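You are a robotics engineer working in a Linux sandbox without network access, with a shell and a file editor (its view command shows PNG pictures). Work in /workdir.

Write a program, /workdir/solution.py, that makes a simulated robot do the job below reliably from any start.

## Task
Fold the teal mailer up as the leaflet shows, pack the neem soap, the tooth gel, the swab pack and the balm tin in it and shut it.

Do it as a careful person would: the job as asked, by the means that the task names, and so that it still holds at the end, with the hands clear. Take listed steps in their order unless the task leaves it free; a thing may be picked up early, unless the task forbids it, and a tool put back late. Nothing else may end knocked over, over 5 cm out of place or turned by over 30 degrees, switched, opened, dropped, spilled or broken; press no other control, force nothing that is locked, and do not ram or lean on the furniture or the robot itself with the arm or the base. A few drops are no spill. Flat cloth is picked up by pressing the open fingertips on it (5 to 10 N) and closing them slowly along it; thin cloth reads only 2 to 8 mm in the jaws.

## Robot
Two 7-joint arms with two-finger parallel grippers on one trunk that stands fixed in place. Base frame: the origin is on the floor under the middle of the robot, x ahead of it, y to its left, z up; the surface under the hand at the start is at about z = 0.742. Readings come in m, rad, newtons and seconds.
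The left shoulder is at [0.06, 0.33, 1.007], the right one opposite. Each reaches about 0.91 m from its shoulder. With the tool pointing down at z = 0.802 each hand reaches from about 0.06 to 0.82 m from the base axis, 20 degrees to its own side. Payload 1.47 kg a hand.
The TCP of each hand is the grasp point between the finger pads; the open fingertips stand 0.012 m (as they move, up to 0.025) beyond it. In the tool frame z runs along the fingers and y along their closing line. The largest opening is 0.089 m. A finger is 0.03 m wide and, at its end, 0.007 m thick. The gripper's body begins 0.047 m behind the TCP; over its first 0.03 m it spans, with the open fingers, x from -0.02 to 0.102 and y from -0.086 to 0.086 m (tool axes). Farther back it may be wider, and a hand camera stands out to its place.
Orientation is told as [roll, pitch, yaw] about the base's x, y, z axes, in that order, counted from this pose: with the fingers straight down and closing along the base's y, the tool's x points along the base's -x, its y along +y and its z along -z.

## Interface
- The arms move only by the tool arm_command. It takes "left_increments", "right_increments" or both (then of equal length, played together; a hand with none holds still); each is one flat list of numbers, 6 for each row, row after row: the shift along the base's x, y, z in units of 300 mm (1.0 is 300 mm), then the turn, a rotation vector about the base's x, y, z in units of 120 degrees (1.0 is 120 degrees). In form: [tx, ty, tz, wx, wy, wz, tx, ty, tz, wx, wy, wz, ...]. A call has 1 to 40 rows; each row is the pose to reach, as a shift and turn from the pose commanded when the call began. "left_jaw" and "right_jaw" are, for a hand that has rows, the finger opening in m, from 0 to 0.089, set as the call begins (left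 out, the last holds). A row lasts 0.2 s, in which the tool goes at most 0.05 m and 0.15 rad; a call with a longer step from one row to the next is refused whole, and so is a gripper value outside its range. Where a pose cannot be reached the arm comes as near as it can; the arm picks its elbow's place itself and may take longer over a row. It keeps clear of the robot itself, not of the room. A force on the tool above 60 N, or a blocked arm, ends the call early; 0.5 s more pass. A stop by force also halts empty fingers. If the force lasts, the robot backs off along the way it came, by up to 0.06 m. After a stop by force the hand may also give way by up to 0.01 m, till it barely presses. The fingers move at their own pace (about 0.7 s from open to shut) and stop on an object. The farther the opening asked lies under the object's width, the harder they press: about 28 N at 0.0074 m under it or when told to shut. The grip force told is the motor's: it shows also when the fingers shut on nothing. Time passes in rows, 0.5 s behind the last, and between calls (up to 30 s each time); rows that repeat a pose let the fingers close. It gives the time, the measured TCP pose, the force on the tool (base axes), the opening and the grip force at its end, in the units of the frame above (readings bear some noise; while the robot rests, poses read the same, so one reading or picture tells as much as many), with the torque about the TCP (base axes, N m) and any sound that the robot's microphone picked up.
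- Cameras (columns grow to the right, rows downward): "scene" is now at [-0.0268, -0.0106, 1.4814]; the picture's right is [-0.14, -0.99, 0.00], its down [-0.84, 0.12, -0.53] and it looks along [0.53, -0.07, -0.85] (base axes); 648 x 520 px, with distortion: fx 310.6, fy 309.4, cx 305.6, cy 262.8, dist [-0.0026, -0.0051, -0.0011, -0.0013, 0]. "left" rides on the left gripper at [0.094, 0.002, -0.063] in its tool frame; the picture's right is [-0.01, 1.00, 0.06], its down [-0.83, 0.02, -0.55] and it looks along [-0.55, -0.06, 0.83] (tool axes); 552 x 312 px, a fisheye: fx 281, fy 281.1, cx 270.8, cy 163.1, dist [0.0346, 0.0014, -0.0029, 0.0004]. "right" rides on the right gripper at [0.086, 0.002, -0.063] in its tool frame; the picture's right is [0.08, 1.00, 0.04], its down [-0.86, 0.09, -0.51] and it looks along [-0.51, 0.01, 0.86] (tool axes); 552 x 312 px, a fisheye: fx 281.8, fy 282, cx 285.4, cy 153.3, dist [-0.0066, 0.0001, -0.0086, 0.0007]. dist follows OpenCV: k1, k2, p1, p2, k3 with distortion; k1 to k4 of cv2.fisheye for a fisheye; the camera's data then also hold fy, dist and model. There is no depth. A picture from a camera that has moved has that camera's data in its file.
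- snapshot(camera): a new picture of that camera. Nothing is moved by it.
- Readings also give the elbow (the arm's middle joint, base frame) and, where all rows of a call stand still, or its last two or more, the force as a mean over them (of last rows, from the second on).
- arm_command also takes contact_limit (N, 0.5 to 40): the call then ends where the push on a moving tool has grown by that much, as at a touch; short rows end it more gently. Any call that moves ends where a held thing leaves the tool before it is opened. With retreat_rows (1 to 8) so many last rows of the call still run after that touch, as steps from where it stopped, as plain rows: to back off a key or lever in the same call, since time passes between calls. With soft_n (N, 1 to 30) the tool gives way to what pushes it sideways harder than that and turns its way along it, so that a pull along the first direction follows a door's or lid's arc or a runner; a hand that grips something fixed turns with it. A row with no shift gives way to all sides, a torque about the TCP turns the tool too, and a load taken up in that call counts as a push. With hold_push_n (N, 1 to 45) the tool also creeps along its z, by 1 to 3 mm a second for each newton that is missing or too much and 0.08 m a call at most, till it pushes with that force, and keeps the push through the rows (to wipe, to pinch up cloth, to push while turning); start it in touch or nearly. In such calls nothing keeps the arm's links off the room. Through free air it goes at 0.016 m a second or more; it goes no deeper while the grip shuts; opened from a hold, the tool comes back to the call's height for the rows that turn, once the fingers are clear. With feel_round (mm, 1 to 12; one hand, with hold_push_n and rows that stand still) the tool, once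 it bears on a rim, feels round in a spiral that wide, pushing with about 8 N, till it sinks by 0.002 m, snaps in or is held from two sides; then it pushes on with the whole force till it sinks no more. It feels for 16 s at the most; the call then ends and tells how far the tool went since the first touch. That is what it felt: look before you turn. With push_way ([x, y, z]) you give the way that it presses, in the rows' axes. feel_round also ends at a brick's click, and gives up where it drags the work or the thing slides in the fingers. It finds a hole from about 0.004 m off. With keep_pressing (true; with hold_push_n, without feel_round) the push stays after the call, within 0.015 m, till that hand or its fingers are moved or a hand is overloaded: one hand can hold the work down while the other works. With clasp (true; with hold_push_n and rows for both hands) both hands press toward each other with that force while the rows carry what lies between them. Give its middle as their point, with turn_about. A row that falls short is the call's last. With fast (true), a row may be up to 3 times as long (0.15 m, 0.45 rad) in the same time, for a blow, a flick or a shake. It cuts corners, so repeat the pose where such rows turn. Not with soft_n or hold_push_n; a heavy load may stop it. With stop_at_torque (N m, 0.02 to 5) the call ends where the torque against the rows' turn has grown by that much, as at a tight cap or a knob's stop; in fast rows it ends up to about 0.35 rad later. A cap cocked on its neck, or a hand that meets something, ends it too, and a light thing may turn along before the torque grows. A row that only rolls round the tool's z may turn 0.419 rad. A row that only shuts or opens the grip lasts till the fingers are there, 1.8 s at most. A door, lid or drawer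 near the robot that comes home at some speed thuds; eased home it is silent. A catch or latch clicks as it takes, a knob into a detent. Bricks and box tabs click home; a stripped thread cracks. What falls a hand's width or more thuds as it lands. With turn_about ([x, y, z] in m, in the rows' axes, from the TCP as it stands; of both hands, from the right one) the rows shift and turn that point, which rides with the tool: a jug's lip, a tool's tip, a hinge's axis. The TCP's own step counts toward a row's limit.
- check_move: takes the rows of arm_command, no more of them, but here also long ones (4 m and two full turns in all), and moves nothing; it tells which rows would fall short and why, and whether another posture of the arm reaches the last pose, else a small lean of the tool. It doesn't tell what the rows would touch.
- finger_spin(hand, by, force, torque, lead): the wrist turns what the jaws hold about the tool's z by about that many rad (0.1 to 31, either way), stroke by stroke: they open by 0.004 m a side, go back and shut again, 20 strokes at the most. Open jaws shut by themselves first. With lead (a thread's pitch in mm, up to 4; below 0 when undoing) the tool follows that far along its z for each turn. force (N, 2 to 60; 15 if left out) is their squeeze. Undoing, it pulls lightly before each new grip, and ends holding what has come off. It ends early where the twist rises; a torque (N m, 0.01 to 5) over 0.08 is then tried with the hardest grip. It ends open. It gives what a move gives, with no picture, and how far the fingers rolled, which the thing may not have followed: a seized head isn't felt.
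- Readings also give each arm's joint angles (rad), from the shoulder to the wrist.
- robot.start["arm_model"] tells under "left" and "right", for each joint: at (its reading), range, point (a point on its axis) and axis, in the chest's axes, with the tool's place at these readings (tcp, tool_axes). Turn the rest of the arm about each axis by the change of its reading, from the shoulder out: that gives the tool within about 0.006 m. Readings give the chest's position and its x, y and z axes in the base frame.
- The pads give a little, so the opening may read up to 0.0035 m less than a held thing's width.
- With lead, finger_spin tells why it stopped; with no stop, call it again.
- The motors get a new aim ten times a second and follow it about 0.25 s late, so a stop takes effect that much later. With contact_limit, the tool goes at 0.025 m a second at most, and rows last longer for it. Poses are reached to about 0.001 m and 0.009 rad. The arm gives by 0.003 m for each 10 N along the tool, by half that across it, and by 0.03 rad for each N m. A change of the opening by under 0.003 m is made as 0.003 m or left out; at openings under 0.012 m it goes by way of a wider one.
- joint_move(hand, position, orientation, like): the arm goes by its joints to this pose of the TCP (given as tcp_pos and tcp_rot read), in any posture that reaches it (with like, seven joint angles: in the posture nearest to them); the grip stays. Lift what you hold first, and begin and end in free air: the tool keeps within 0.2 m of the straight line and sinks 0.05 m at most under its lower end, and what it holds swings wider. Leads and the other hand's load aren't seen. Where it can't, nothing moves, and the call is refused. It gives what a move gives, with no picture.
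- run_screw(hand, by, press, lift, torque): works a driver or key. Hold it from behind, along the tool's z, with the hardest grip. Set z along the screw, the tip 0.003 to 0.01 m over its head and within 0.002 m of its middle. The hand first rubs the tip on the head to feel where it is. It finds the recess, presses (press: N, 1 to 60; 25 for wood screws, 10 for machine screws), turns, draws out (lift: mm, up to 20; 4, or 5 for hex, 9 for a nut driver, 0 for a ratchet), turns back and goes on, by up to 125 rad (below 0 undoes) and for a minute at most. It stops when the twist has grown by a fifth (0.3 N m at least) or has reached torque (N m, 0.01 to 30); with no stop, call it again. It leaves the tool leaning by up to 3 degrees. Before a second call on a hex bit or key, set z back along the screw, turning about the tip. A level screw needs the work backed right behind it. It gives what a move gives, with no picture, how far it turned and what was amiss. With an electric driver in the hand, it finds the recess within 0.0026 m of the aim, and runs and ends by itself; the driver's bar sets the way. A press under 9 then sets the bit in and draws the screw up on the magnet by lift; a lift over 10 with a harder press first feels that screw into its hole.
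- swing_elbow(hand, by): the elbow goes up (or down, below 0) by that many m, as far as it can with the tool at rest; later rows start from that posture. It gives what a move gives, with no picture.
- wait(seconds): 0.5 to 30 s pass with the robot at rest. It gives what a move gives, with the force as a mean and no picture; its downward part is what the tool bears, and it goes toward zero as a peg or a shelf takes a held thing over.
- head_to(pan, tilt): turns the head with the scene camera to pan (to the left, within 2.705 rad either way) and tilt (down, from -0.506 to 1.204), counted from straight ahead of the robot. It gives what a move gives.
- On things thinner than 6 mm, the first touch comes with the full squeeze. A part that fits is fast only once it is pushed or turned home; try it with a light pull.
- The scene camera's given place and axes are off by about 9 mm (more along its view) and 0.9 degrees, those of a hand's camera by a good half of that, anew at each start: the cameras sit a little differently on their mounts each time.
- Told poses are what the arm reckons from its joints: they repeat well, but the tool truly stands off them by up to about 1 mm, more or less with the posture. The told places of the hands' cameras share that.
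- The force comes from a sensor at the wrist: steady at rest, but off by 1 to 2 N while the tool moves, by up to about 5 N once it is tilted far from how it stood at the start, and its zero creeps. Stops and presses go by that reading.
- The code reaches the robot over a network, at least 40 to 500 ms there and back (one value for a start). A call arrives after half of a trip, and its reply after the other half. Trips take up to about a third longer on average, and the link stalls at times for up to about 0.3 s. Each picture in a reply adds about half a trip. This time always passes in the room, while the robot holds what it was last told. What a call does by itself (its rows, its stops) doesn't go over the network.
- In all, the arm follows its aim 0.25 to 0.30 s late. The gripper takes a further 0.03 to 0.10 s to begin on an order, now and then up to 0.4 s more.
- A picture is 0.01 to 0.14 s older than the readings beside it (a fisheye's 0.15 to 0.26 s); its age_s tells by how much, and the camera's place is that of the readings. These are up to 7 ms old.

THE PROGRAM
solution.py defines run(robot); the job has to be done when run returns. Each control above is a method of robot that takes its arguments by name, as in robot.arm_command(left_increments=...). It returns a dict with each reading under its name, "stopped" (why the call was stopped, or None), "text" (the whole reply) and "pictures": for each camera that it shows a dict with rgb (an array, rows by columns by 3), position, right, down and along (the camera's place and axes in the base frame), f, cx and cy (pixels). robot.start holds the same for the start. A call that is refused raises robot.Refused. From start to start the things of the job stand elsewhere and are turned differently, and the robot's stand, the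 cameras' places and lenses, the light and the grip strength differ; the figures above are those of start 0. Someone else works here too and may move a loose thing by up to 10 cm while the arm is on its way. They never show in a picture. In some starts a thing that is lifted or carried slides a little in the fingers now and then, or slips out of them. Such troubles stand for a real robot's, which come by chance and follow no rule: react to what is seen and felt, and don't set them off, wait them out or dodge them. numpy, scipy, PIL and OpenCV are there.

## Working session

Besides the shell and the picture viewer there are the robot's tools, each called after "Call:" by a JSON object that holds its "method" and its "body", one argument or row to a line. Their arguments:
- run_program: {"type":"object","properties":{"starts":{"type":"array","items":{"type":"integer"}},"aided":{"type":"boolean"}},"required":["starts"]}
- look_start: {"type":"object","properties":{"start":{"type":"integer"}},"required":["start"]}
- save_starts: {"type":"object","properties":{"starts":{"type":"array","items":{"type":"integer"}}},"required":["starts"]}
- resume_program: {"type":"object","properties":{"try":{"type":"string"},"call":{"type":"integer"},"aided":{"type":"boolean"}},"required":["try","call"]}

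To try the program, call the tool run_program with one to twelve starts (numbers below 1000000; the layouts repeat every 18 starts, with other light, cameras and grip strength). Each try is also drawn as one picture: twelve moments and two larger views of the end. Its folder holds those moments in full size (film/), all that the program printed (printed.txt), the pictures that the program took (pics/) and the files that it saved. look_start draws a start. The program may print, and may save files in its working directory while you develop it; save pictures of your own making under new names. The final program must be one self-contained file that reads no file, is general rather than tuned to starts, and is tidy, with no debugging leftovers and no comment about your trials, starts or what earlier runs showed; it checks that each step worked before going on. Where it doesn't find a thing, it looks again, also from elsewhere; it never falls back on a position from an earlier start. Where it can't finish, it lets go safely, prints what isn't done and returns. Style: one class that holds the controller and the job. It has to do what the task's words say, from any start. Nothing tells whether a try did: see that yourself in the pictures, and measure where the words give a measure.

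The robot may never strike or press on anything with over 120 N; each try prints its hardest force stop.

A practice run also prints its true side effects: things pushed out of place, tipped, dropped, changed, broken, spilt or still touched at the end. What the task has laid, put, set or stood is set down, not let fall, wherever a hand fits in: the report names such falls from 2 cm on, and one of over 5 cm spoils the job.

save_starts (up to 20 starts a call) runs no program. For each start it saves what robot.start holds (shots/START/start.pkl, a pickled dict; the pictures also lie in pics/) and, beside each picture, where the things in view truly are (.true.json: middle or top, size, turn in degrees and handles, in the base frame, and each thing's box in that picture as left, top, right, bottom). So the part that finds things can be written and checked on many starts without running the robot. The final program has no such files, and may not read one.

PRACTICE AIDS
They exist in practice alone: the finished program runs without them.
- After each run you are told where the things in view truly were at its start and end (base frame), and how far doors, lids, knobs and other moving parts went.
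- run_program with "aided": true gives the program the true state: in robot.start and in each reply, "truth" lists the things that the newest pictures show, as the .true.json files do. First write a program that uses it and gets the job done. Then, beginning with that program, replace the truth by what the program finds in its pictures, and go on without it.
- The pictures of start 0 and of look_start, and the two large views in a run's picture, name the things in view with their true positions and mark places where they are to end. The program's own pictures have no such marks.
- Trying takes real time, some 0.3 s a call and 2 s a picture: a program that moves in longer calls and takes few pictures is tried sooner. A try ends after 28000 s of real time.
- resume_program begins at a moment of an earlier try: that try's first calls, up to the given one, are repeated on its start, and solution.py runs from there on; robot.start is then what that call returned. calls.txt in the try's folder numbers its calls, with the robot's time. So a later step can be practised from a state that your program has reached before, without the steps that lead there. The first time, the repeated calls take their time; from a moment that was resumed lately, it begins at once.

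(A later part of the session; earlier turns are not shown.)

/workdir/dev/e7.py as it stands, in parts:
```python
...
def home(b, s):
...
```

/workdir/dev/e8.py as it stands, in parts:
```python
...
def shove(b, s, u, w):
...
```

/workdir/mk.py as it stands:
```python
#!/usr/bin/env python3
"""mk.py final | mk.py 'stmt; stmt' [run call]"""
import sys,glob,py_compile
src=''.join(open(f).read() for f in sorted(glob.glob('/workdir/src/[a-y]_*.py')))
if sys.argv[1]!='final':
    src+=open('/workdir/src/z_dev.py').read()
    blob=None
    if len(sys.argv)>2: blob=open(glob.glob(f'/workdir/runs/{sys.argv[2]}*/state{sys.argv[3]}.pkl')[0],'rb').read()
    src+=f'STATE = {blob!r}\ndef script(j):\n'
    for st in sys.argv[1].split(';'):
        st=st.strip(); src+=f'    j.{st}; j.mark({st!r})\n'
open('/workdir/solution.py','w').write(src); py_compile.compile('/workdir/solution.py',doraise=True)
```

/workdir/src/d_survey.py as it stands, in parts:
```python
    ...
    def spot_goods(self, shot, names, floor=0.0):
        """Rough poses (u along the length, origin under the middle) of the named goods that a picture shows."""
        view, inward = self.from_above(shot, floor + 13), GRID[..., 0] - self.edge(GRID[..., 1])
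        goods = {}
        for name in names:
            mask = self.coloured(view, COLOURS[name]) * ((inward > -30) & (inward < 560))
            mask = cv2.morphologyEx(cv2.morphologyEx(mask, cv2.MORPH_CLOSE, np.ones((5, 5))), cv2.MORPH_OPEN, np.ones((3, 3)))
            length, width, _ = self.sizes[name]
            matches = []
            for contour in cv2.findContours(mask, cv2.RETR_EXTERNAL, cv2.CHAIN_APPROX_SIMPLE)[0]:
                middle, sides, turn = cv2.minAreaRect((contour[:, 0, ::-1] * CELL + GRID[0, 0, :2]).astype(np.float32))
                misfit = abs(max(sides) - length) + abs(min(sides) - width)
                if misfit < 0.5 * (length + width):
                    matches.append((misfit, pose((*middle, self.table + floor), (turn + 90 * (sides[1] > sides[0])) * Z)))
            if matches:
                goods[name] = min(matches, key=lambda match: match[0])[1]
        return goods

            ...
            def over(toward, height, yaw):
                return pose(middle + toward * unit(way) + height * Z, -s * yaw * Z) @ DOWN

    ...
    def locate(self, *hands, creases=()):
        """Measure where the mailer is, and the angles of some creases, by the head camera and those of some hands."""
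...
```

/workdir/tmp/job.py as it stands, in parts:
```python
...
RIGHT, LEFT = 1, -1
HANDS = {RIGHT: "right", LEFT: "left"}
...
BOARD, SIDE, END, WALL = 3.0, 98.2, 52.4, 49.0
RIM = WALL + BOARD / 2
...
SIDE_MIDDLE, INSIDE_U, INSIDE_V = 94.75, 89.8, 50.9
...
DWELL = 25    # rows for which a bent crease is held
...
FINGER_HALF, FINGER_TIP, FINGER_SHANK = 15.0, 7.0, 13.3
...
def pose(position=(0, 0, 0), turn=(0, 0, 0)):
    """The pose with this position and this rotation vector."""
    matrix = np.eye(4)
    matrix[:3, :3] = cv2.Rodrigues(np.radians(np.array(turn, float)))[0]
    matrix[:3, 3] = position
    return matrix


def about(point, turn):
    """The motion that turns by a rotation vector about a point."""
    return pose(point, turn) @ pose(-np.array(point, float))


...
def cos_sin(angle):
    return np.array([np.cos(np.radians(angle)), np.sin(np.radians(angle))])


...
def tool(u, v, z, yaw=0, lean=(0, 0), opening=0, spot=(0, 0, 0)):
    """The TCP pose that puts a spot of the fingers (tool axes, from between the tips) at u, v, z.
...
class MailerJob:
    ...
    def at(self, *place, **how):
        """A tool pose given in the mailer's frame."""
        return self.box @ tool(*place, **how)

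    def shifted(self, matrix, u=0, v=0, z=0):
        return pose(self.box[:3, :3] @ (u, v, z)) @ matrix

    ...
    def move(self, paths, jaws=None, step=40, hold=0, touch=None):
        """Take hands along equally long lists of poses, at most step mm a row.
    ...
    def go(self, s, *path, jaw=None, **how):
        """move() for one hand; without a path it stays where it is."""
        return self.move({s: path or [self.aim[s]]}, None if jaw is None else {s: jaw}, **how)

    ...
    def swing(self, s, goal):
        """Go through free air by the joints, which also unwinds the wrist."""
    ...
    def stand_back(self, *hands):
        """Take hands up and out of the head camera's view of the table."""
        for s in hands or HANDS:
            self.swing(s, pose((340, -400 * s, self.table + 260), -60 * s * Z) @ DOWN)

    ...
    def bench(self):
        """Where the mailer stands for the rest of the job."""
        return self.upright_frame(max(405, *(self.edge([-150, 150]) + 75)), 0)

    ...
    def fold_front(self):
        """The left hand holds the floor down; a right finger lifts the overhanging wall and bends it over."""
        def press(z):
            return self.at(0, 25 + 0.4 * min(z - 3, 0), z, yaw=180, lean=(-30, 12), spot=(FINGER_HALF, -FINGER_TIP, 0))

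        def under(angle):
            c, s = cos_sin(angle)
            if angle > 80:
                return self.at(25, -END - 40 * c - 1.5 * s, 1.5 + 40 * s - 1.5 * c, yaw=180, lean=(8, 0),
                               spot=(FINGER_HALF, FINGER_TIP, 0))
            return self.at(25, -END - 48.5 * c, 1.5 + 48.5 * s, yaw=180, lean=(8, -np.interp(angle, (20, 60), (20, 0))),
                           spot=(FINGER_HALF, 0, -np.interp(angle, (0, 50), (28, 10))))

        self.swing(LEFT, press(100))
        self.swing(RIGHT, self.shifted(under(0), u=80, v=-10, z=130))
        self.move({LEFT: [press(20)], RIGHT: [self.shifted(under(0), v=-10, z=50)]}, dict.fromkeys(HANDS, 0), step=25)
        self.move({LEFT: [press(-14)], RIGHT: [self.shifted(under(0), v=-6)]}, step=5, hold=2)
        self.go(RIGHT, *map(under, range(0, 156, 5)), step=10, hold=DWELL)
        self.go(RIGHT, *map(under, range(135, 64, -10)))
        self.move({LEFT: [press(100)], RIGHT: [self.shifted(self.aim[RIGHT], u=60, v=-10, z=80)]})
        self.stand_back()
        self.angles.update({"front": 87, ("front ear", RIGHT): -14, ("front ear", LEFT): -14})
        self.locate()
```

View /workdir/tmp/m.png

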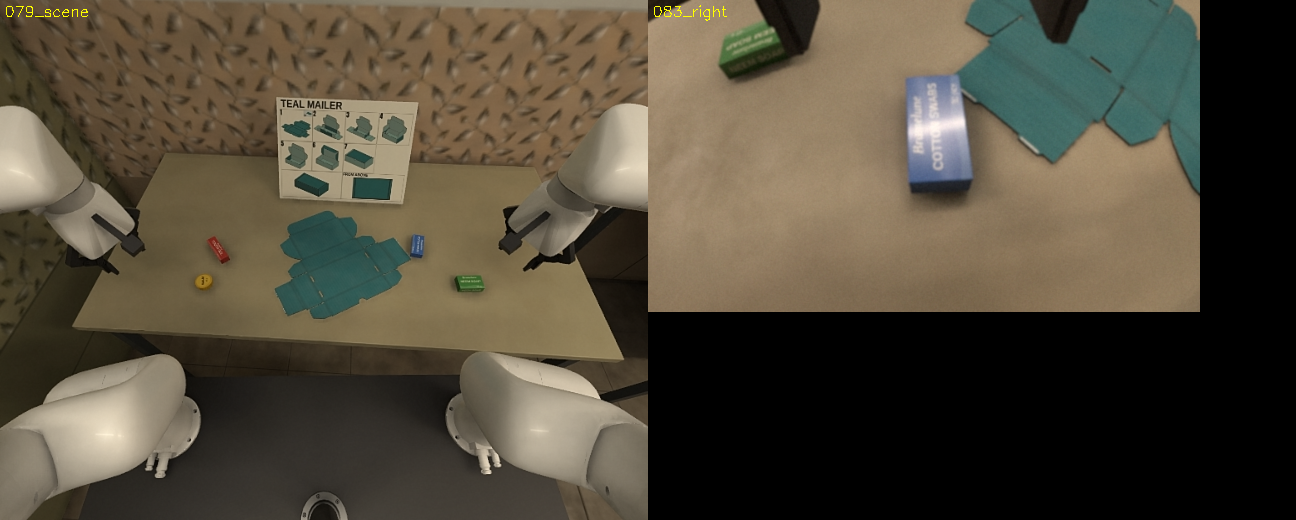

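```bash
cd /workdir; cat dev/e6.py dev/e7.py
```

```text
HN = {1: 'right', -1: 'left'}
def mv(b, s, path, jaw=None, **kw):
    if jaw is not None: kw['rj' if s > 0 else 'lj'] = jaw / 1000
    if path is not None: kw[HN[s]] = path
    return b.go(**kw)
def Grip(b, s, z=24, th=86):
    return b.P(30 * s, -52.4 - (z - 1.5) / np.tan(np.radians(th)), z, yaw=-90 * s, lu=35 * s, lv=(th - 90) * 0.9)
def GripP(b, s, z=24, th=86):
    return b.about(b.P(30 * s, -52.4, z, yaw=-90 * s, lu=35 * s), (0, -52.4, 1.5), (1, 0, 0), 90 - th)
def take(b, s):
    b.place(HN[s], b.shift(GripP(b, s, 110, 86), u=40 * s))
    mv(b, s, GripP(b, s, 70, 86), 36)
    mv(b, s, GripP(b, s, 26, 86), step=0.02)
    mv(b, s, None, 0, hold=3)
    mv(b, s, GripP(b, s, 24, 86), hold=2); b.st('grip')
def leave(b, s):
    mv(b, s, GripP(b, s, 26, 86), 30, hold=2)
    mv(b, s, [GripP(b, s, 80, 86), b.shift(GripP(b, s, 110, 86), u=130 * s)])
def ears(b, s):
    def E(k, e, z=22, off=0):
        r = np.radians(e); d = np.interp(e, [90, 135], [32, 40]); h = 5.4 * abs(np.sin(r)) + 15 * abs(np.cos(r)) + 1.5 + off
        return b.P(s * (94.8 + d * np.cos(r) + h * np.sin(r)), k * (54 - d * np.sin(r) + h * np.cos(r)), z, yaw=-12 * s, lu=40 * s)
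    b.place(HN[s], b.shift(E(1, 0, 70, 8), u=50 * s))
    mv(b, s, [b.shift(E(1, 0, 22, 10), u=40 * s), E(1, 0, 22, 10)], 0); b.st('behind')
    mv(b, s, [E(1, e) for e in range(0, 151, 10)], hold=18); b.st('back ear')
    mv(b, s, [E(1, e) for e in range(120, 59, -20)] + [b.shift(E(-1, 0, 22, 0), u=45 * s, v=30), b.shift(E(-1, 0, 22, 10), u=40 * s), E(-1, 0, 22, 10)], hold=2); b.st('free')
    mv(b, s, [E(-1, e) for e in range(0, 151, 10)], hold=18); b.st('front ear')
    mv(b, s, [E(-1, e) for e in range(120, 59, -20)] + [b.shift(E(-1, 60, 90), u=60 * s)], hold=2); b.st('free')
def side(b, s):
    P = b.P
    def W(a, off=0):
        r = np.radians(a); lean = np.interp(a, [30, 80], [35, 0])
        return P(s * (98.2 + off + 103.5 * np.cos(r)), 0, 1.5 + 103.5 * np.sin(r), yaw=-90 * s, lu=lean * s, ref=(15, 0, -np.interp(a, [15, 40], [8, 15])))
    b.place(HN[s], b.shift(W(20, 20), z=50))
    g = GripP(b, -s, 26, 86)
    mv(b, -s, b.about(g, (-100 * s, 0, 0), (0, -s, 0), 9))
    mv(b, s, [W(16, 20), W(16, -3)], step=0.02, hold=2); b.st('under')
    mv(b, -s, GripP(b, -s, 22, 88), step=0.004, hold=2); b.st('down')
    for a in (35, 55, 75, 95, 105):
        mv(b, s, [W(x) for x in range(a - (15 if a < 100 else 5), a + 1, 5)], hold=2); b.st(f'up{a}')
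    mv(b, s, [W(a) for a in range(90, 39, -10)] + [W(40, 30)], hold=2); b.st('free')
def roll(b, s):
    P = b.P; w = 36
    def Q(u, z, w=w): return P(s * (u + 7 + w / 2), -3, z, w=w)
    def A(a):
        r = np.radians(a); d = np.interp(a, [0, 90], [42, 31.5])
        return Q(96.5 - d * np.sin(r) + 1.5 * np.cos(r), 50.5 + d * np.cos(r) + 1.5 * np.sin(r))
    mv(b, s, Q(195, 62), w)
    mv(b, s, [Q(160, 62), Q(130, 85), A(0)], step=0.015, hold=2); b.st('A0')
    mv(b, s, [A(a) for a in range(10, 91, 10)], hold=2); b.st('A90')
    mv(b, s, [Q(72, 52), Q(80, 50), Q(80, 45)], step=0.003, hold=22); b.st('dwell')
    mv(b, s, Q(65, 46), step=0.004, hold=2); b.st('in')
    for z in (35, 18):
        mv(b, s, Q(66, z), step=0.005, hold=2); b.st(f'z{z}')
    for ww in (16, 6):
        mv(b, s, P(s * min(100.5 - ww / 2, 94.75), -3, 14, w=ww), ww, hold=4); b.st(f'w{ww}')
    mv(b, s, None, 24, hold=3); b.st('open')
    mv(b, s, P(s * 94.75, -3, 62, w=24))
    mv(b, s, P(s * 94.75, -3, 58), 0, hold=3)
    mv(b, s, P(s * 94.75, -3, 38), step=0.003, hold=5); b.st('pressed')
    mv(b, s, P(s * 94.75, -3, 62)); b.st('up')
def side2(b, s):
    P = b.P
    def W(a, off=0):
        r = np.radians(a); lean = np.interp(a, [30, 80], [35, 0])
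        return P(s * (98.2 + off + 103.5 * np.cos(r)), 0, 1.5 + 103.5 * np.sin(r), yaw=-90 * s, lu=lean * s, ref=(15, 0, -np.interp(a, [15, 40], [8, 15])))
    b.place(HN[s], b.shift(W(20, 20), z=50))
    g = P(-s * 94.75, 0, 20, w=9)
    mv(b, -s, b.about(g, (-100 * s, 0, 0), (0, -s, 0), 9))
    mv(b, s, [W(16, 20), W(16, -3)], step=0.02, hold=2); b.st('under')
    mv(b, -s, b.shift(g, z=-3), step=0.004, hold=2); b.st('down')
    mv(b, s, [W(x) for x in range(20, 106, 5)], hold=2); b.st('up')
    mv(b, s, [W(a) for a in range(90, 39, -10)] + [W(40, 30)], hold=2); b.st('free')
def flap(b, s, top=135):
    P = b.P; v0 = 56
    def G(a, u=68): return b.about(P(s * u, v0, 152.4 + 36, yaw=-90 * s, lu=90 * s), (0, v0, 152.4), (1, 0, 0), a)
    b.place(HN[s], G(0, 120))
    mv(b, s, G(0), 40, step=0.02)
    mv(b, s, None, 0, hold=3); b.st('flap held')
    for a0, a in ((0, 60), (60, 100), (100, top)):
        mv(b, s, [G(x) for x in range(a0 + 5, a + 1, 5)], hold=2); b.st(f'flap{a}')
    mv(b, s, G(top), hold=20); b.st('dwell')
    mv(b, s, [G(x) for x in range(top, int(top * 0.62), -5)], hold=2); b.st('back')
    mv(b, s, None, 20, hold=3); b.st('open')
    mv(b, s, G(top * 0.62, 150)); b.st('out')
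def wing(b, s, pinch=24):
    P = b.P; w = 40; v0 = 55; z = 104
    def Q(u, n, w=w): return P(s * u, v0 - n + w / 2, z, yaw=-90 * s, lu=90 * s, w=w)
    def A(a):
        r = np.radians(a); d = 34
        return Q(87 + d * np.cos(r) + 1.5 * np.sin(r), d * np.sin(r) - 1.5 * np.cos(r) - 7)
    mv(b, s, [Q(150, -30), Q(121, -25)], w); b.st('behind')
    for a in (30, 60, 90):
        mv(b, s, [A(a - 20), A(a - 10), A(a)], hold=2, step=0.01); b.st(f'A{a}')
    for u in (70, 46):
        mv(b, s, Q(u, 29), step=0.005, hold=2); b.st(f'u{u}')
    mv(b, s, Q(46, pinch - 1.5, pinch), pinch, hold=25); b.st('pinch'); b.look(HN[s])
    mv(b, s, Q(46, 58, 62), 62, step=0.005, hold=2); mv(b, s, Q(135, 58, 62), step=0.02); b.st('out')
def off(b):
    m = [t for t in b.last['truth'] if t['name'] == 'teal mailer']
    if m and np.linalg.norm(np.array(m[0]['centre']) - b.c) > 0.012: raise SystemExit
def stop(b, s):
    def B(z, g=0, u=0): return b.P(u, 54.5 + g, z, yaw=180, lv=25, w=60, ref=(-15, 0, 0))
    b.place(HN[s], B(110, 50, 200 * s))
    mv(b, s, [B(50, 50, 170 * s), B(30, 40), B(25, 0)], 60, step=0.02, hold=2); b.st('stop')
def lower(b, s):
    def K(th, r=100.5): return b.P(0, 50 - r * np.sin(np.radians(th)), 50.5 + r * np.cos(np.radians(th)), w=40)
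    mv(b, s, b.shift(b.cmd[HN[s]], u=40 * s, z=130)); b.place(HN[s], b.shift(K(0), z=80, u=150 * s))
    mv(b, s, [b.shift(K(0), z=60), b.shift(K(0), z=25)], 40)
    mv(b, s, K(0), step=0.005, hold=2); b.st('on top')
    for th in (15, 30, 45, 60, 75):
        mv(b, s, [K(th - 10), K(th - 5), K(th)], hold=2); b.st(f'lid{th}'); off(b)
    mv(b, s, K(78), hold=15)
    mv(b, s, [K(t) for t in range(70, 29, -10)] + [K(30, 130)], hold=2); b.st('free'); off(b)
def tuck(b, s):
    P = b.P
    def V(th, w, a=45, c=28, ph=116):
        r = np.radians(ph)
        rear = np.array([1.5, 102 - a]); fr = np.array([-c * np.sin(r) + 1.5 * np.cos(r), 102 + c * np.cos(r) + 1.5 * np.sin(r)])
        d = (fr - rear) / np.linalg.norm(fr - rear); w = w or np.linalg.norm(fr - rear); m = rear + d * w / 2
        return b.about(P(0, 52.4 + m[0], 50.5 + m[1], yaw=-90 * s, lv=np.degrees(np.arcsin(d[1])), w=w), (0, 52.4, 50.5), (1, 0, 0), th), w
    mv(b, s, b.shift(V(50, 88)[0], z=75), 88)
    mv(b, s, V(50, 88)[0], step=0.015, hold=2); b.st('ready'); off(b)
    w = V(57, 0)[1]
    mv(b, s, V(54, 0)[0], w - 1, step=0.007, hold=4); b.st('pinch'); off(b)
    for th in (60, 65, 70, 73):
        mv(b, s, V(th, 0)[0], step=0.004, hold=2); b.st(f'th{th}'); off(b)
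    b.look(HN[s])
    mv(b, s, V(73, 70)[0], 70, step=0.005, hold=3); b.st('opened')
    mv(b, s, b.up(HN[s], 90), step=0.01, hold=3); b.st('up'); b.look(HN[s]); off(b)
def home(b, s):
    def C(z): return b.P(0, -35, z, yaw=-90 * s)
    mv(b, s, C(160), 0, hold=2)
    for z in (80, 65, 56, 52, 48, 42):
        mv(b, s, C(z), step=0.004, hold=3); b.st(f'z{z}')
    mv(b, s, C(42), hold=20)
    mv(b, s, C(120), hold=10); b.st('up'); b.look(HN[s])
    b.last = b.r.wait(seconds=10); b.n += 1; b.st('waited')
```

```bash
cd /workdir; python - <<'E'
import re
p='src/d_survey.py'; s=open(p).read()
old="""            mask = cv2.morphologyEx(cv2.morphologyEx(mask, cv2.MORPH_CLOSE, np.ones((5, 5))), cv2.MORPH_OPEN, np.ones((3, 3)))
"""
new="""            for operation, size in ((cv2.MORPH_CLOSE, 5), (cv2.MORPH_OPEN, 3), (cv2.MORPH_CLOSE, 15)):  # print, specks, glare
                mask = cv2.morphologyEx(mask, operation, cv2.getStructuringElement(cv2.MORPH_ELLIPSE, (size, size)))
"""
assert old in s; open(p,'w').write(s.replace(old,new))
E
cat > src/g_fold.py <<'E'

    # ------------------------------------------------------------------ folding

    def pressing(self, u, v, z, **how):
        """at() for a hand that holds the card down: it draws back as it presses, so as not to shove."""
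        return self.at(u, v + 0.4 * min(z - BOARD, 0), z, **how)

    def fold_front(self):
        """The left hand holds the floor down; a right finger lifts the overhanging wall and bends it over."""
        def hold(z):
            return self.pressing(0, 25, z, yaw=180, lean=(-30, 12), spot=(FINGER_HALF, -FINGER_TIP, 0))

        def under(angle):
            c, n = cos_sin(angle)
            if angle > 80:
                return self.at(25, -END - 40 * c - 1.5 * n, 1.5 + 40 * n - 1.5 * c, yaw=180, lean=(8, 0),
                               spot=(FINGER_HALF, FINGER_TIP, 0))
            return self.at(25, -END - 48.5 * c, 1.5 + 48.5 * n, yaw=180, lean=(8, -np.interp(angle, (20, 60), (20, 0))),
                           spot=(FINGER_HALF, 0, -np.interp(angle, (0, 50), (28, 10))))

        self.swing(LEFT, hold(100))
        self.swing(RIGHT, self.at(50, -125, 90, yaw=180, lean=(8, 0)))
        self.move({LEFT: [hold(20)], RIGHT: [self.shifted(under(0), v=-17, z=40)]}, dict.fromkeys(HANDS, 0), step=25)
        self.move({LEFT: [hold(-14)], RIGHT: [self.shifted(under(0), v=-15)]}, step=5, hold=2)
        self.go(RIGHT, *map(under, range(0, 151, 5)), step=10, hold=DWELL)
        self.go(RIGHT, *map(under, range(135, 64, -10)))
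        self.move({LEFT: [hold(100)], RIGHT: [self.shifted(self.aim[RIGHT], u=20, v=-10, z=80)]})
        self.stand_back()
        self.angles.update({"front": 87, ("front ear", RIGHT): -14, ("front ear", LEFT): -14})
        self.locate()

    def fold_back(self):
        """Tip the blank by its front wall to get the right fingers under the lid, then lever the back wall over."""
        def grip(z, pitch=0, roll=0):
            return (self.box @ about(-150 * U, -roll * V) @ about((0, -END, BOARD / 2), (6 + pitch) * U)
                    @ tool(28, -END, z, yaw=90))

        def lever(angle):
            outer = angle + min(0.8 * angle, 10)
            c, n = cos_sin(outer)
            clear = 1.5 + max(7 * n + 15 * abs(c), 13 * n + 8 * abs(c)) + 8 * max(c, 0)
            v, z = (END, 1.5) + WALL * cos_sin(angle) + np.interp(angle, (100, 130), (122, 85)) * cos_sin(outer) + (clear * n, -clear * c)
            late = np.interp(angle, (100, 140), (0, 1))
            return self.at(62 - 50 * late, v, z, yaw=-90, lean=(70 - 30 * late, 25 * late))

        def on_floor(z):
            return self.pressing(30, -15, z, lean=(-25, -10), spot=(FINGER_HALF, FINGER_TIP, 0))

        def on_side(z):
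            return self.pressing(-186, 0, z, yaw=90, lean=(-35, 0), opening=60, spot=-FINGER_HALF * U)

        self.swing(LEFT, grip(110))
        self.go(LEFT, grip(70), jaw=40)
        self.go(LEFT, grip(22), step=20)
        self.go(LEFT, jaw=0, hold=3)
        lifted, self.box = pose(4 * Z) @ grip(22), self.bench()
        self.go(LEFT, lifted, pose(4 * Z) @ grip(22), grip(22, roll=20), step=30)
        self.swing(RIGHT, self.at(200, 200, 130, yaw=-90, lean=(55, 0)))
        self.go(RIGHT, *(self.at(u, 227, 32, yaw=-90, lean=(70, 0)) for u in (150, 62)), jaw=0, step=25, hold=1)
        self.go(LEFT, grip(22, pitch=8), hold=1)
        self.go(LEFT, jaw=40, hold=3)
        self.go(LEFT, pose(55 * Z) @ self.aim[LEFT])
        self.go(LEFT, on_floor(75), on_floor(25), jaw=0)
        self.go(LEFT, on_floor(-8), step=4, hold=2)
        self.go(RIGHT, *map(lever, range(20, 76, 5)), hold=2)
        self.go(RIGHT, *map(lever, range(65, 20, -10)), hold=1)
        self.go(LEFT, on_floor(30), self.at(-150, 0, 80, lean=(-25, 0)))
        self.go(LEFT, on_side(70), on_side(20), jaw=60)
        self.go(LEFT, on_side(-6), step=4, hold=2)
        for a0, a1 in ((35, 100), (105, 120), (125, 135), (140, 145), (150, 150)):
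            self.go(RIGHT, *map(lever, range(a0, a1 + 1, 5)), hold=2)
        self.go(RIGHT, lever(155), hold=DWELL)
        self.go(RIGHT, *map(lever, range(145, 60, -10)), hold=1)
        self.move({LEFT: [on_side(100)], RIGHT: [self.shifted(self.aim[RIGHT], u=150)]})
        self.stand_back()
        self.angles.update({"back": 87, "lid": 4, ("back ear", RIGHT): -14, ("back ear", LEFT): -14})
        self.locate()
E
./mk.py 'fold_front(); fold_back()' 040_start5 111; sed -n 108,113p runs/040_start5/calls.txt | cut -c1-150
```

```text
108 233.0 s joint_move
109 237.0 s joint_move
110 237.4 s snapshot
111 238.2 s snapshot
112 242.0 s joint_move
113 247.3 s joint_move
```

Call:
{"method": "resume_program", "body": {
  "try": "040_start5",
  "call": 111,
  "aided": true
}}

```text
start 5: the program ran to its end; ended at 350 s after 40 calls; force stops 0; side effects: none; picture: runs/041_start5/film.png
truly, at the start (base frame, m): teal mailer middle [0.532, 0.162, 0.747], turned 99.0 degrees; neem soap middle [0.429, 0.418, 0.755], turned -14.0 degrees; teal mailer inside top [0.528, 0.161, 0.748], turned 99.0 degrees; tooth gel middle [0.574, -0.222, 0.754], turned 90.0 degrees; swab pack middle [0.556, 0.424, 0.755], turned 175.0 degrees; balm tin middle [0.459, -0.089, 0.754], turned 12.0 degrees; teal mailer left back ear middle [0.476, 0.034, 0.747], turned to 0.0 degrees (shut 90.0, open 0.0); teal mailer left lid wing middle [0.397, 0.034, 0.747], turned to 0.0 degrees (shut 90.0, open 0.0); teal mailer left inner wall middle [0.561, -0.014, 0.747], turned to 0.0 degrees (shut 90.0, open 0.0); teal mailer left wall top middle [0.556, 0.013, 0.747], turned to 0.0 degrees (shut 90.0, open 0.0); teal mailer left outer wall middle [0.552, 0.041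, 0.747], turned to -0.0 degrees (shut 90.0, open 0.0); teal mailer right lid wing middle [0.364, 0.24, 0.747], turned to 0.0 degrees (shut 90.0, open 0.0); teal mailer right back ear middle [0.438, 0.266, 0.747], turned to 0.0 degrees (shut 90.0, open 0.0); teal mailer back wall middle [0.456, 0.15, 0.747], turned to -0.0 degrees (shut 90.0, open 0.0); teal mailer lid middle [0.382, 0.137, 0.747], turned to -0.0 degrees (shut 90.0, open 0.0); teal mailer left front ear middle [0.626, 0.058, 0.747], turned to -0.0 degrees (shut 90.0, open 0.0)
truly, at the end (base frame, m): teal mailer middle [0.409, 0.001, 0.747], turned -90.0 degrees; neem soap middle [0.429, 0.418, 0.755], turned -14.0 degrees; teal mailer inside top [0.413, 0.001, 0.748], turned -90.0 degrees; tooth gel middle [0.499, -0.33, 0.754], turned 90.0 degrees; swab pack middle [0.567, 0.439, 0.755], turned 175.0 degrees; balm tin middle [0.421, -0.417, 0.754], turned 12.0 degrees; teal mailer left inner wall middle [0.41, 0.179, 0.747], turned to 0.2 degrees (shut 90.0, open 0.0); teal mailer right inner wall middle [0.408, -0.178, 0.747], turned to 0.0 degrees (shut 90.0, open 0.0); teal mailer left lid wing middle [0.464, 0.105, 0.848], turned to 0.1 degrees (shut 90.0, open 0.0); teal mailer right lid wing middle [0.463, -0.104, 0.848], turned to 0.1 degrees (shut 90.0, open 0.0); teal mailer left wall top middle [0.41, 0.151, 0.747], turned to -0.2 degrees (shut 90.0, open 0.0); teal mailer right wall top middle [0.409, -0.15, 0.747], turned to 0.1 degrees (shut 90.0, open 0.0); teal mailer left front ear middle [0.352, 0.118, 0.769], turned to -6.3 degrees (shut 90.0, open 0.0); teal mailer right front ear middle [0.351, -0.117, 0.769], turned to -5.4 degrees (shut 90.0, open 0.0); teal mailer left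 outer wall middle [0.41, 0.124, 0.747], turned to 0.0 degrees (shut 90.0, open 0.0); teal mailer right outer wall middle [0.409, -0.122, 0.747], turned to 0.0 degrees (shut 90.0, open 0.0)
truly, parts that move: teal mailer left back ear turns from 90 (shut) to 0 (open) degrees: 0 at the start, -14.4 to 1.3 on the way, -1 at the end; teal mailer left lid wing turns from 90 (shut) to 0 (open) degrees: 0 at the start, 0 to 0.7 on the way, 0.1 at the end; teal mailer left inner wall turns from 90 (shut) to 0 (open) degrees: 0 at the start, 0 to 1.3 on the way, 0.2 at the end; teal mailer left wall top turns from 90 (shut) to 0 (open) degrees: 0 at the start, -0.2 to 6.3 on the way, -0.2 at the end; teal mailer left outer wall turns from 90 (shut) to 0 (open) degrees: -0 at the start, -0.3 to 5.6 on the way, 0 at the end; teal mailer right lid wing turns from 90 (shut) to 0 (open) degrees: 0 at the start, 0 to 2 on the way, 0.1 at the end; teal mailer right back ear turns from 90 (shut) to 0 (open) degrees: 0 at the start, -1 to 0 on the way, -1 at the end; teal mailer back wall turns from 90 (shut) to 0 (open) degrees: -0 at the start, -0 to 84.4 on the way, 84.4 at the end
```

```bash
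cd /workdir; cat > lg <<'E'
#!/bin/bash
# lg [run glob] [from] : show log of the newest run
d=$(ls -d runs/${1:-*}* | sort | tail -1); echo $d; tail -n +${2:-1} $d/log.txt | sed -E 's/ (arm_c|joint)//; s/F\[0,0,0\]//g; s/\.[0-9]([],])/\1/g' | cut -c1-${3:-230}
E
chmod +x lg; ./lg 041
```

```text
runs/041_start5
112 fold_front:792 L[5,10,106]w0g17 M[0,1,2]y-0t0 
113 fold_front:793 R[49,-125,89]F[1,0,0]w0g18 M[0,1,2]y-0t0 
114 fold_front:794 L[4,10,26]w0g17 R[21,-122,10]F[1,0,0]w0g17 M[0,1,2]y-0t0 
115 fold_front:795 L[4,7,5]F[-9,-8,30]w0g16 R[20,-120,-29]F[1,0,0]w0g17 M[0,1,2]y-0t0 
116 fold_front:796 L[5,7,5]F[-8,-7,29]w0g17 R[18,-35,26]F[3,-8,9]w0g16 M[0,1,2]y-0t0 FW=142 Lfe=-16 Rfe=-16
117 fold_front:796 L[5,7,5]F[-8,-7,29]w0g16 R[18,-35,26]F[3,-7,7]w0g16 M[0,1,2]y-0t0 Lfe=-18 Rfe=-18
118 fold_front:797 L[5,7,5]F[-8,-7,29]w0g16 R[23,-88,35]w0g17 M[0,1,2]y-0t0 FW=83 Lfe=-5 Rfe=-5
119 fold_front:798 L[5,10,105]w0g17 R[43,-97,115]w0g18 M[0,1,2]y-0t0 
120 fold_front:799 R[434,-45,235]F[0,-1,0]w0g17 M[0,1,2]y-0t0 
121 fold_front:799 L[-365,-54,236]w0g17 M[0,1,2]y-0t0 
  locate 122 [391.7  33] -0.7 [0.82, 0.82] err [ 0.7 -0] 0.3 {} M[0,-1,2]y-0t0 
## fold_front() call 122 t=277 {'FW': 83, 'Rfe': -5, 'Lfe': -5}
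123 fold_back:823 L[28,-63,109]w0g16 M[0,-1,2]y-0t0 
124 fold_back:824 L[28,-60,70]F[1,0,0]w40g0 M[0,-1,2]y-0t0 
125 fold_back:825 L[27,-54,22]w40g0 M[0,-1,2]y-0t0 
126 fold_back:826 L[27,-54,21]w3g20 M[0,0,2]y-0t0 
127 fold_back:828 L[9,-54,81]F[1,0,0]w3g19 M[-9,0,52]y0t20 Low=5 Lwt=6
128 fold_back:829 R[200,200,130]w0g17 M[-9,1,52]y0t20 
129 fold_back:830 R[61,227,32]w0g18 M[-9,1,52]y0t20 
130 fold_back:831 L[28,-57,21]F[0,-1,1]w3g19 M[0,-1,14]y0t14 FW=90 Rwg=2
131 fold_back:832 L[28,-57,22]w40g0 M[0,-1,15]y0t14 FW=83
132 fold_back:833 L[27,-57,76]w40g0 M[0,-1,14]y0t14 
133 fold_back:834 L[36,-0,31]w0g17 NEARl[0, 0, 0, 2, 0, 0, -3] M[-1,-2,14]y0t14 
134 fold_back:835 L[36,-1,5]F[-4,1,15]w0g18 NEARl[0, 0, 0, 2, 0, -0, -3] M[-1,-1,2]y0t0 BW=11 LID=9 Low=1
135 fold_back:836 L[36,-1,5]F[-4,1,15]w0g18 NEARl[0, 0, 0, 2, 0, -0, -3] R[61,91,169]F[0,1,0]w0g17 M[-1,-1,2]y0t0 BW=73 LID=11 TUCK=2
136 fold_back:837 L[36,-1,5]F[-4,1,15]w0g18 NEARl[0, 0, 0, 2, 0, -0, -3] R[61,210,72]w0g17 M[-1,-1,2]y0t0 BW=32 LID=1
137 fold_back:838 L[-150,-0,80]w0g18 M[-1,-1,2]y0t0 Lwt=1
138 fold_back:839 L[-174,-0,27]w60g0 M[-1,-1,2]y0t0 
139 fold_back:840 L[-173,-1,11]F[-1,-3,26]w63g8 M[-1,-1,2]y0t0 
140 fold_back:842 L[-173,-1,11]F[-1,-3,26]w63g8 R[62,17,170]F[0,1,0]w0g17 M[-1,-1,7]y0t3 LID=8
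141 fold_back:842 L[-173,-1,11]F[-1,-2,26]w63g8 R[37,-21,129]F[0,1,0]w0g18 M[-1,-1,2]y0t0 
142 fold_back:842 L[-173,-1,11]F[-1,-3,27]w63g8 R[18,-41,100]F[0,1,1]w0g17 M[-1,-1,2]y0t0 
143 fold_back:842 L[-173,-1,11]F[-1,-3,27]w63g8 R[12,-57,82]F[0,2,2]w0g17 M[-1,-1,2]y0t0 LID=13 Lbe=-7
144 fold_back:842 L[-173,-1,11]F[-1,-3,27]w63g8 R[13,-63,72]F[-1,2,2]w0g18 M[-1,-1,2]y0t0 LID=18 Lbe=-12
145 fold_back:843 L[-173,-1,11]F[-1,-3,26]w63g8 R[12,-67,65]F[1,4,8]w0g16 M[-1,-1,2]y0t0 LID=21 Lbe=-14 Rwg=0
146 fold_back:844 L[-173,-1,11]F[-1,-2,27]w63g8 R[62,122,158]w0g18 M[-1,-1,2]y0t0 LID=9 Lbe=-1
147 fold_back:845 L[-174,-1,69]w59g0 R[156,121,159]w0g17 M[-1,-1,2]y0t0  stopped in row 3 (left hand): the held thing left the tool; the commanded pose is now the measured one
148 fold_back:845 L[-173,-0,108]w59g0 R[212,121,158]w0g17 M[-1,-1,2]y0t0 
149 fold_back:846 R[399,-71,235]F[0,-1,0]w0g17 M[-1,-1,2]y0t0 BW=84
150 fold_back:846 L[-400,-70,238]w59g0 M[-1,-1,2]y0t0 
  locate 151 [409.4  -0] 0.0 [0.74, 0.74] err [ 0.4 -1] 0.0 {} M[-1,0,2]y-0t0 
## fold_back() call 151 t=349 {'FW': 83, 'Rfe': -5, 'Lfe': -5, 'Low': 1, 'Lwt': 1, 'Rwg': 0, 'BW': 84, 'LID': 9, 'TUCK': 2, 'Lbe': -1}
## end call 151 t=349 {'FW': 83, 'Rfe': -5, 'Lfe': -5, 'Low': 1, 'Lwt': 1, 'Rwg': 0, 'BW': 84, 'LID': 9, 'TUCK': 2, 'Lbe': -1}
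```

```bash
cd /workdir; python - <<'E'
p='src/g_fold.py'; s=open(p).read()
s=s.replace("range(0, 151, 5)), step=10, hold=DWELL)","range(0, 156, 5)), step=10, hold=DWELL)")
a=s.index("        def lever(angle):"); b=s.index("        def on_side(z):")
s=s[:a]+'''        def lever(angle):
            c, n = cos_sin(angle + min(0.8 * angle, 10))
            clear = 1.5 + max(7 * n + 15 * abs(c), 13 * n + 8 * abs(c)) + 8 * max(c, 0)
            v, z = (END, 1.5) + WALL * cos_sin(angle) + (122 * c + clear * n, 122 * n - clear * c)
            return self.at(62, v, z, yaw=-90, lean=(70, 0))

        def press(angle, along):
            c, n = cos_sin(angle)
            return self.at(0, END + along * c + 1.5 * n, 1.5 + along * n - 1.5 * c, yaw=-90,
                           lean=(np.interp(along, (70, 110, 140), (10, 30, 60)), 0), spot=(-FINGER_HALF, -FINGER_TIP, 0))

        def on_floor(z):
            return self.pressing(30, -15, z, yaw=15, lean=(-25, -5), spot=(FINGER_HALF, FINGER_TIP, 0))

'''+s[b:]
a=s.index("        for a0, a1 in"); b=s.index("        self.move({LEFT: [on_side(100)]")
s=s[:a]+'''        inward = [press(134, along) for along in (140, 110, 70, 40)]
        self.go(RIGHT, *map(lever, range(35, 131, 5)), *inward, step=20)
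        self.go(RIGHT, press(156, 40), step=5, hold=DWELL)
        self.go(RIGHT, *inward[::-1], *map(lever, range(120, 60, -10)), hold=1)
'''+s[b:]
s+='''
    def front_grip(self, s, z):
        """A hand's pose astride the front wall, leaning out of the other hand's way."""
        return self.box @ about((0, -END, BOARD / 2), 3 * U) @ tool(30 * s, -END, z, yaw=-90 * s, lean=(35 * s, 0))

    def take_front(self, s):
        self.swing(s, self.shifted(self.front_grip(s, 110), u=40 * s))
        self.go(s, self.front_grip(s, 70), jaw=36)
        self.go(s, self.front_grip(s, 26), step=20)
        self.go(s, jaw=0, hold=3)
        if not 1 < self.opening(s) < 2 * BOARD:
            raise RuntimeError("the front wall is not in the jaws")
        self.go(s, self.front_grip(s, 24))

    def leave_front(self, s):
        self.go(s, self.front_grip(s, 26), jaw=30, hold=2)
        self.go(s, self.front_grip(s, 80), self.shifted(self.front_grip(s, 110), u=130 * s))

    def fold_ears(self, s):
        """One hand holds the front wall; the other pushes its side's two ears round."""
        def push(end, angle, gap=0):
            c, n = cos_sin(angle)
            along, clear = np.interp(angle, (90, 135), (32, 40)), 5.4 * n + 15 * abs(c) + 1.5 + gap
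            return self.at(s * (SIDE_MIDDLE + along * c + clear * n), end * (54 - along * n + clear * c), 24,
                           yaw=-12 * s, lean=(48 * s, 0))

        self.take_front(-s)
        self.swing(s, self.shifted(push(1, 0, 10), u=50 * s, z=50))
        for end in (1, -1):
            self.go(s, self.shifted(push(end, 0, 10), u=40 * s), push(end, 0, 10), jaw=0)
            self.go(s, *(push(end, angle) for angle in range(0, 156, 5)), hold=DWELL)
            self.go(s, *(push(end, angle) for angle in range(120, 59, -20)), self.shifted(push(end, 60), u=50 * s))
        self.go(s, self.shifted(self.aim[s], z=70))
        self.angles.update({("front ear", s): 86, ("back ear", s): 86})

    def raise_side(self, s):
        """The other hand, which holds the mailer, tips it so that a finger gets under this side and lifts it."""
        def under(angle, gap=0):
            c, n = cos_sin(angle)
            return self.at(s * (SIDE + gap + 103.5 * c), 0, 1.5 + 103.5 * n, yaw=-90 * s,
                           lean=(s * np.interp(angle, (30, 80), (35, 0)), 0),
                           spot=(FINGER_HALF, 0, -np.interp(angle, (15, 40), (8, 15))))

        held = self.aim[-s]
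        self.swing(s, self.shifted(under(20, 20), z=50))
        self.go(-s, self.box @ about(-100 * s * U, -9 * s * V) @ np.linalg.inv(self.box) @ pose(2 * Z) @ held)
        self.go(s, under(16, 20), under(16, -3), jaw=0, step=20, hold=2)
        self.go(-s, pose(-2 * Z) @ held, step=4, hold=2)
        self.go(s, *map(under, range(20, 106, 5)), hold=2)
        self.go(s, *map(under, range(90, 39, -10)), under(40, 30), hold=2)
        self.angles["outer", s] = 55

    def roll_side(self, s):
        """Roll the inner wall over the ears with open jaws, pinch its tabs into the slots and press them home."""
        def astride(u, z):
            return self.at(s * (u + FINGER_TIP + 18), -6, z, lean=(0, -4), opening=36)

        def arc(angle):
            c, n = cos_sin(angle)
            along = np.interp(angle, (0, 90), (42, 31.5))
            return astride(96.5 - along * n + 1.5 * c, RIM + along * c + 1.5 * n)

        def on_wall(z, opening=0):
            return self.at(s * min(100.5 - opening / 2, SIDE_MIDDLE), -6, z, lean=(0, -4), opening=opening)

        self.go(s, astride(195, 62), jaw=36)
        self.go(s, astride(160, 62), astride(130, 85), arc(0), step=15, hold=2)
        self.go(s, *map(arc, range(10, 91, 10)), hold=2)
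        self.go(s, astride(65, 46), astride(66, 18), step=5, hold=2)
        for opening in (16, 6):
            self.go(s, on_wall(14, opening), jaw=opening, hold=4)
        self.go(s, jaw=24, hold=3)
        self.go(s, on_wall(62))
        self.go(s, on_wall(58), jaw=0, hold=3)
        self.go(s, on_wall(38), step=3, hold=5)
        self.go(s, on_wall(62))
        self.angles.update({(name, s): 90 for name in ("outer", "top", "inner", "front ear", "back ear")})

    def take_side(self, s):
        self.go(s, self.at(s * SIDE_MIDDLE, -6, 62, lean=(0, -4), opening=30), jaw=30, hold=2)
        self.go(s, self.at(s * SIDE_MIDDLE, -6, 20, lean=(0, -4), opening=9), step=15)
        self.go(s, jaw=0, hold=3)
        self.go(s, self.at(s * SIDE_MIDDLE, -6, 18, lean=(0, -4), opening=9))
'''
open(p,'w').write(s)
E
./mk.py 'fold_front(); fold_back(); fold_ears(1); stand_back(1); leave_front(-1); stand_back(); locate(); fold_ears(-1); raise_side(-1); roll_side(-1); take_side(-1); leave_front(1); raise_side(1); roll_side(1)' 040_start5 111
```

```text
(no output)
```

Call:
{"method": "resume_program", "body": {
  "try": "040_start5",
  "call": 111,
  "aided": true
}}

```text
start 5: the program ran to its end; ended at 572 s after 111 calls; force stops 0; side effects: parcel left back ear is still touched; parcel left inner is still touched; picture: runs/042_start5/film.png
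truly, at the start (base frame, m): teal mailer middle [0.532, 0.162, 0.747], turned 99.0 degrees; neem soap middle [0.429, 0.418, 0.755], turned -14.0 degrees; teal mailer inside top [0.528, 0.161, 0.748], turned 99.0 degrees; tooth gel middle [0.574, -0.222, 0.754], turned 90.0 degrees; swab pack middle [0.556, 0.424, 0.755], turned 175.0 degrees; balm tin middle [0.459, -0.089, 0.754], turned 12.0 degrees; teal mailer left back ear middle [0.476, 0.034, 0.747], turned to 0.0 degrees (shut 90.0, open 0.0); teal mailer left lid wing middle [0.397, 0.034, 0.747], turned to 0.0 degrees (shut 90.0, open 0.0); teal mailer left inner wall middle [0.561, -0.014, 0.747], turned to 0.0 degrees (shut 90.0, open 0.0); teal mailer left wall top middle [0.556, 0.013, 0.747], turned to 0.0 degrees (shut 90.0, open 0.0); teal mailer left outer wall middle [0.552, 0.041, 0.747], turned to -0.0 degrees (shut 90.0, open 0.0); teal mailer right lid wing middle [0.364, 0.24, 0.747], turned to 0.0 degrees (shut 90.0, open 0.0); teal mailer right back ear middle [0.438, 0.266, 0.747], turned to 0.0 degrees (shut 90.0, open 0.0); teal mailer back wall middle [0.456, 0.15, 0.747], turned to -0.0 degrees (shut 90.0, open 0.0); teal mailer lid middle [0.382, 0.137, 0.747], turned to -0.0 degrees (shut 90.0, open 0.0); teal mailer left front ear middle [0.626, 0.058, 0.747], turned to -0.0 degrees (shut 90.0, open 0.0)
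truly, at the end (base frame, m): teal mailer middle [0.408, 0.002, 0.747], turned -91.0 degrees; neem soap middle [0.429, 0.418, 0.755], turned -14.0 degrees; teal mailer inside top [0.412, 0.002, 0.748], turned -91.0 degrees; tooth gel middle [0.499, -0.33, 0.754], turned 90.0 degrees; swab pack middle [0.567, 0.439, 0.755], turned 175.0 degrees; balm tin middle [0.421, -0.417, 0.754], turned 12.0 degrees; teal mailer left inner wall middle [0.41, 0.11, 0.793], turned to 86.7 degrees (shut 90.0, open 0.0); teal mailer left front ear middle [0.379, 0.097, 0.771], turned to 90.9 degrees (shut 90.0, open 0.0); teal mailer left outer wall middle [0.41, 0.117, 0.765], turned to 47.5 degrees (shut 90.0, open 0.0); teal mailer left wall top middle [0.41, 0.133, 0.786], turned to 37.3 degrees (shut 90.0, open 0.0); teal mailer left back ear middle [0.442, 0.092, 0.772], turned to 101.3 degrees (shut 90.0, open 0.0); teal mailer right front ear middle [0.376, -0.093, 0.771], turned to 88.9 degrees (shut 90.0, open 0.0); teal mailer right lid wing middle [0.468, -0.104, 0.848], turned to 1.1 degrees (shut 90.0, open 0.0); teal mailer right back ear middle [0.439, -0.096, 0.772], turned to 84.3 degrees (shut 90.0, open 0.0); teal mailer right outer wall middle [0.407, -0.121, 0.747], turned to 0.0 degrees (shut 90.0, open 0.0); teal mailer left lid wing middle [0.471, 0.105, 0.847], turned to 0.2 degrees (shut 90.0, open 0.0)
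truly, parts that move: teal mailer left back ear turns from 90 (shut) to 0 (open) degrees: 0 at the start, -9.8 to 147.6 on the way, 101.3 at the end; teal mailer left lid wing turns from 90 (shut) to 0 (open) degrees: 0 at the start, 0 to 0.2 on the way, 0.2 at the end; teal mailer left inner wall turns from 90 (shut) to 0 (open) degrees: 0 at the start, 0 to 117.5 on the way, 86.7 at the end; teal mailer left wall top turns from 90 (shut) to 0 (open) degrees: 0 at the start, -0.2 to 56.8 on the way, 37.3 at the end; teal mailer left outer wall turns from 90 (shut) to 0 (open) degrees: -0 at the start, -0.3 to 90.6 on the way, 47.5 at the end; teal mailer right lid wing turns from 90 (shut) to 0 (open) degrees: 0 at the start, 0 to 1.9 on the way, 1.1 at the end; teal mailer right back ear turns from 90 (shut) to 0 (open) degrees: 0 at the start, -0.6 to 144.2 on the way, 84.3 at the end; teal mailer back wall turns from 90 (shut) to 0 (open) degrees: -0 at the start, -0 to 140.7 on the way, 84.8 at the end
```

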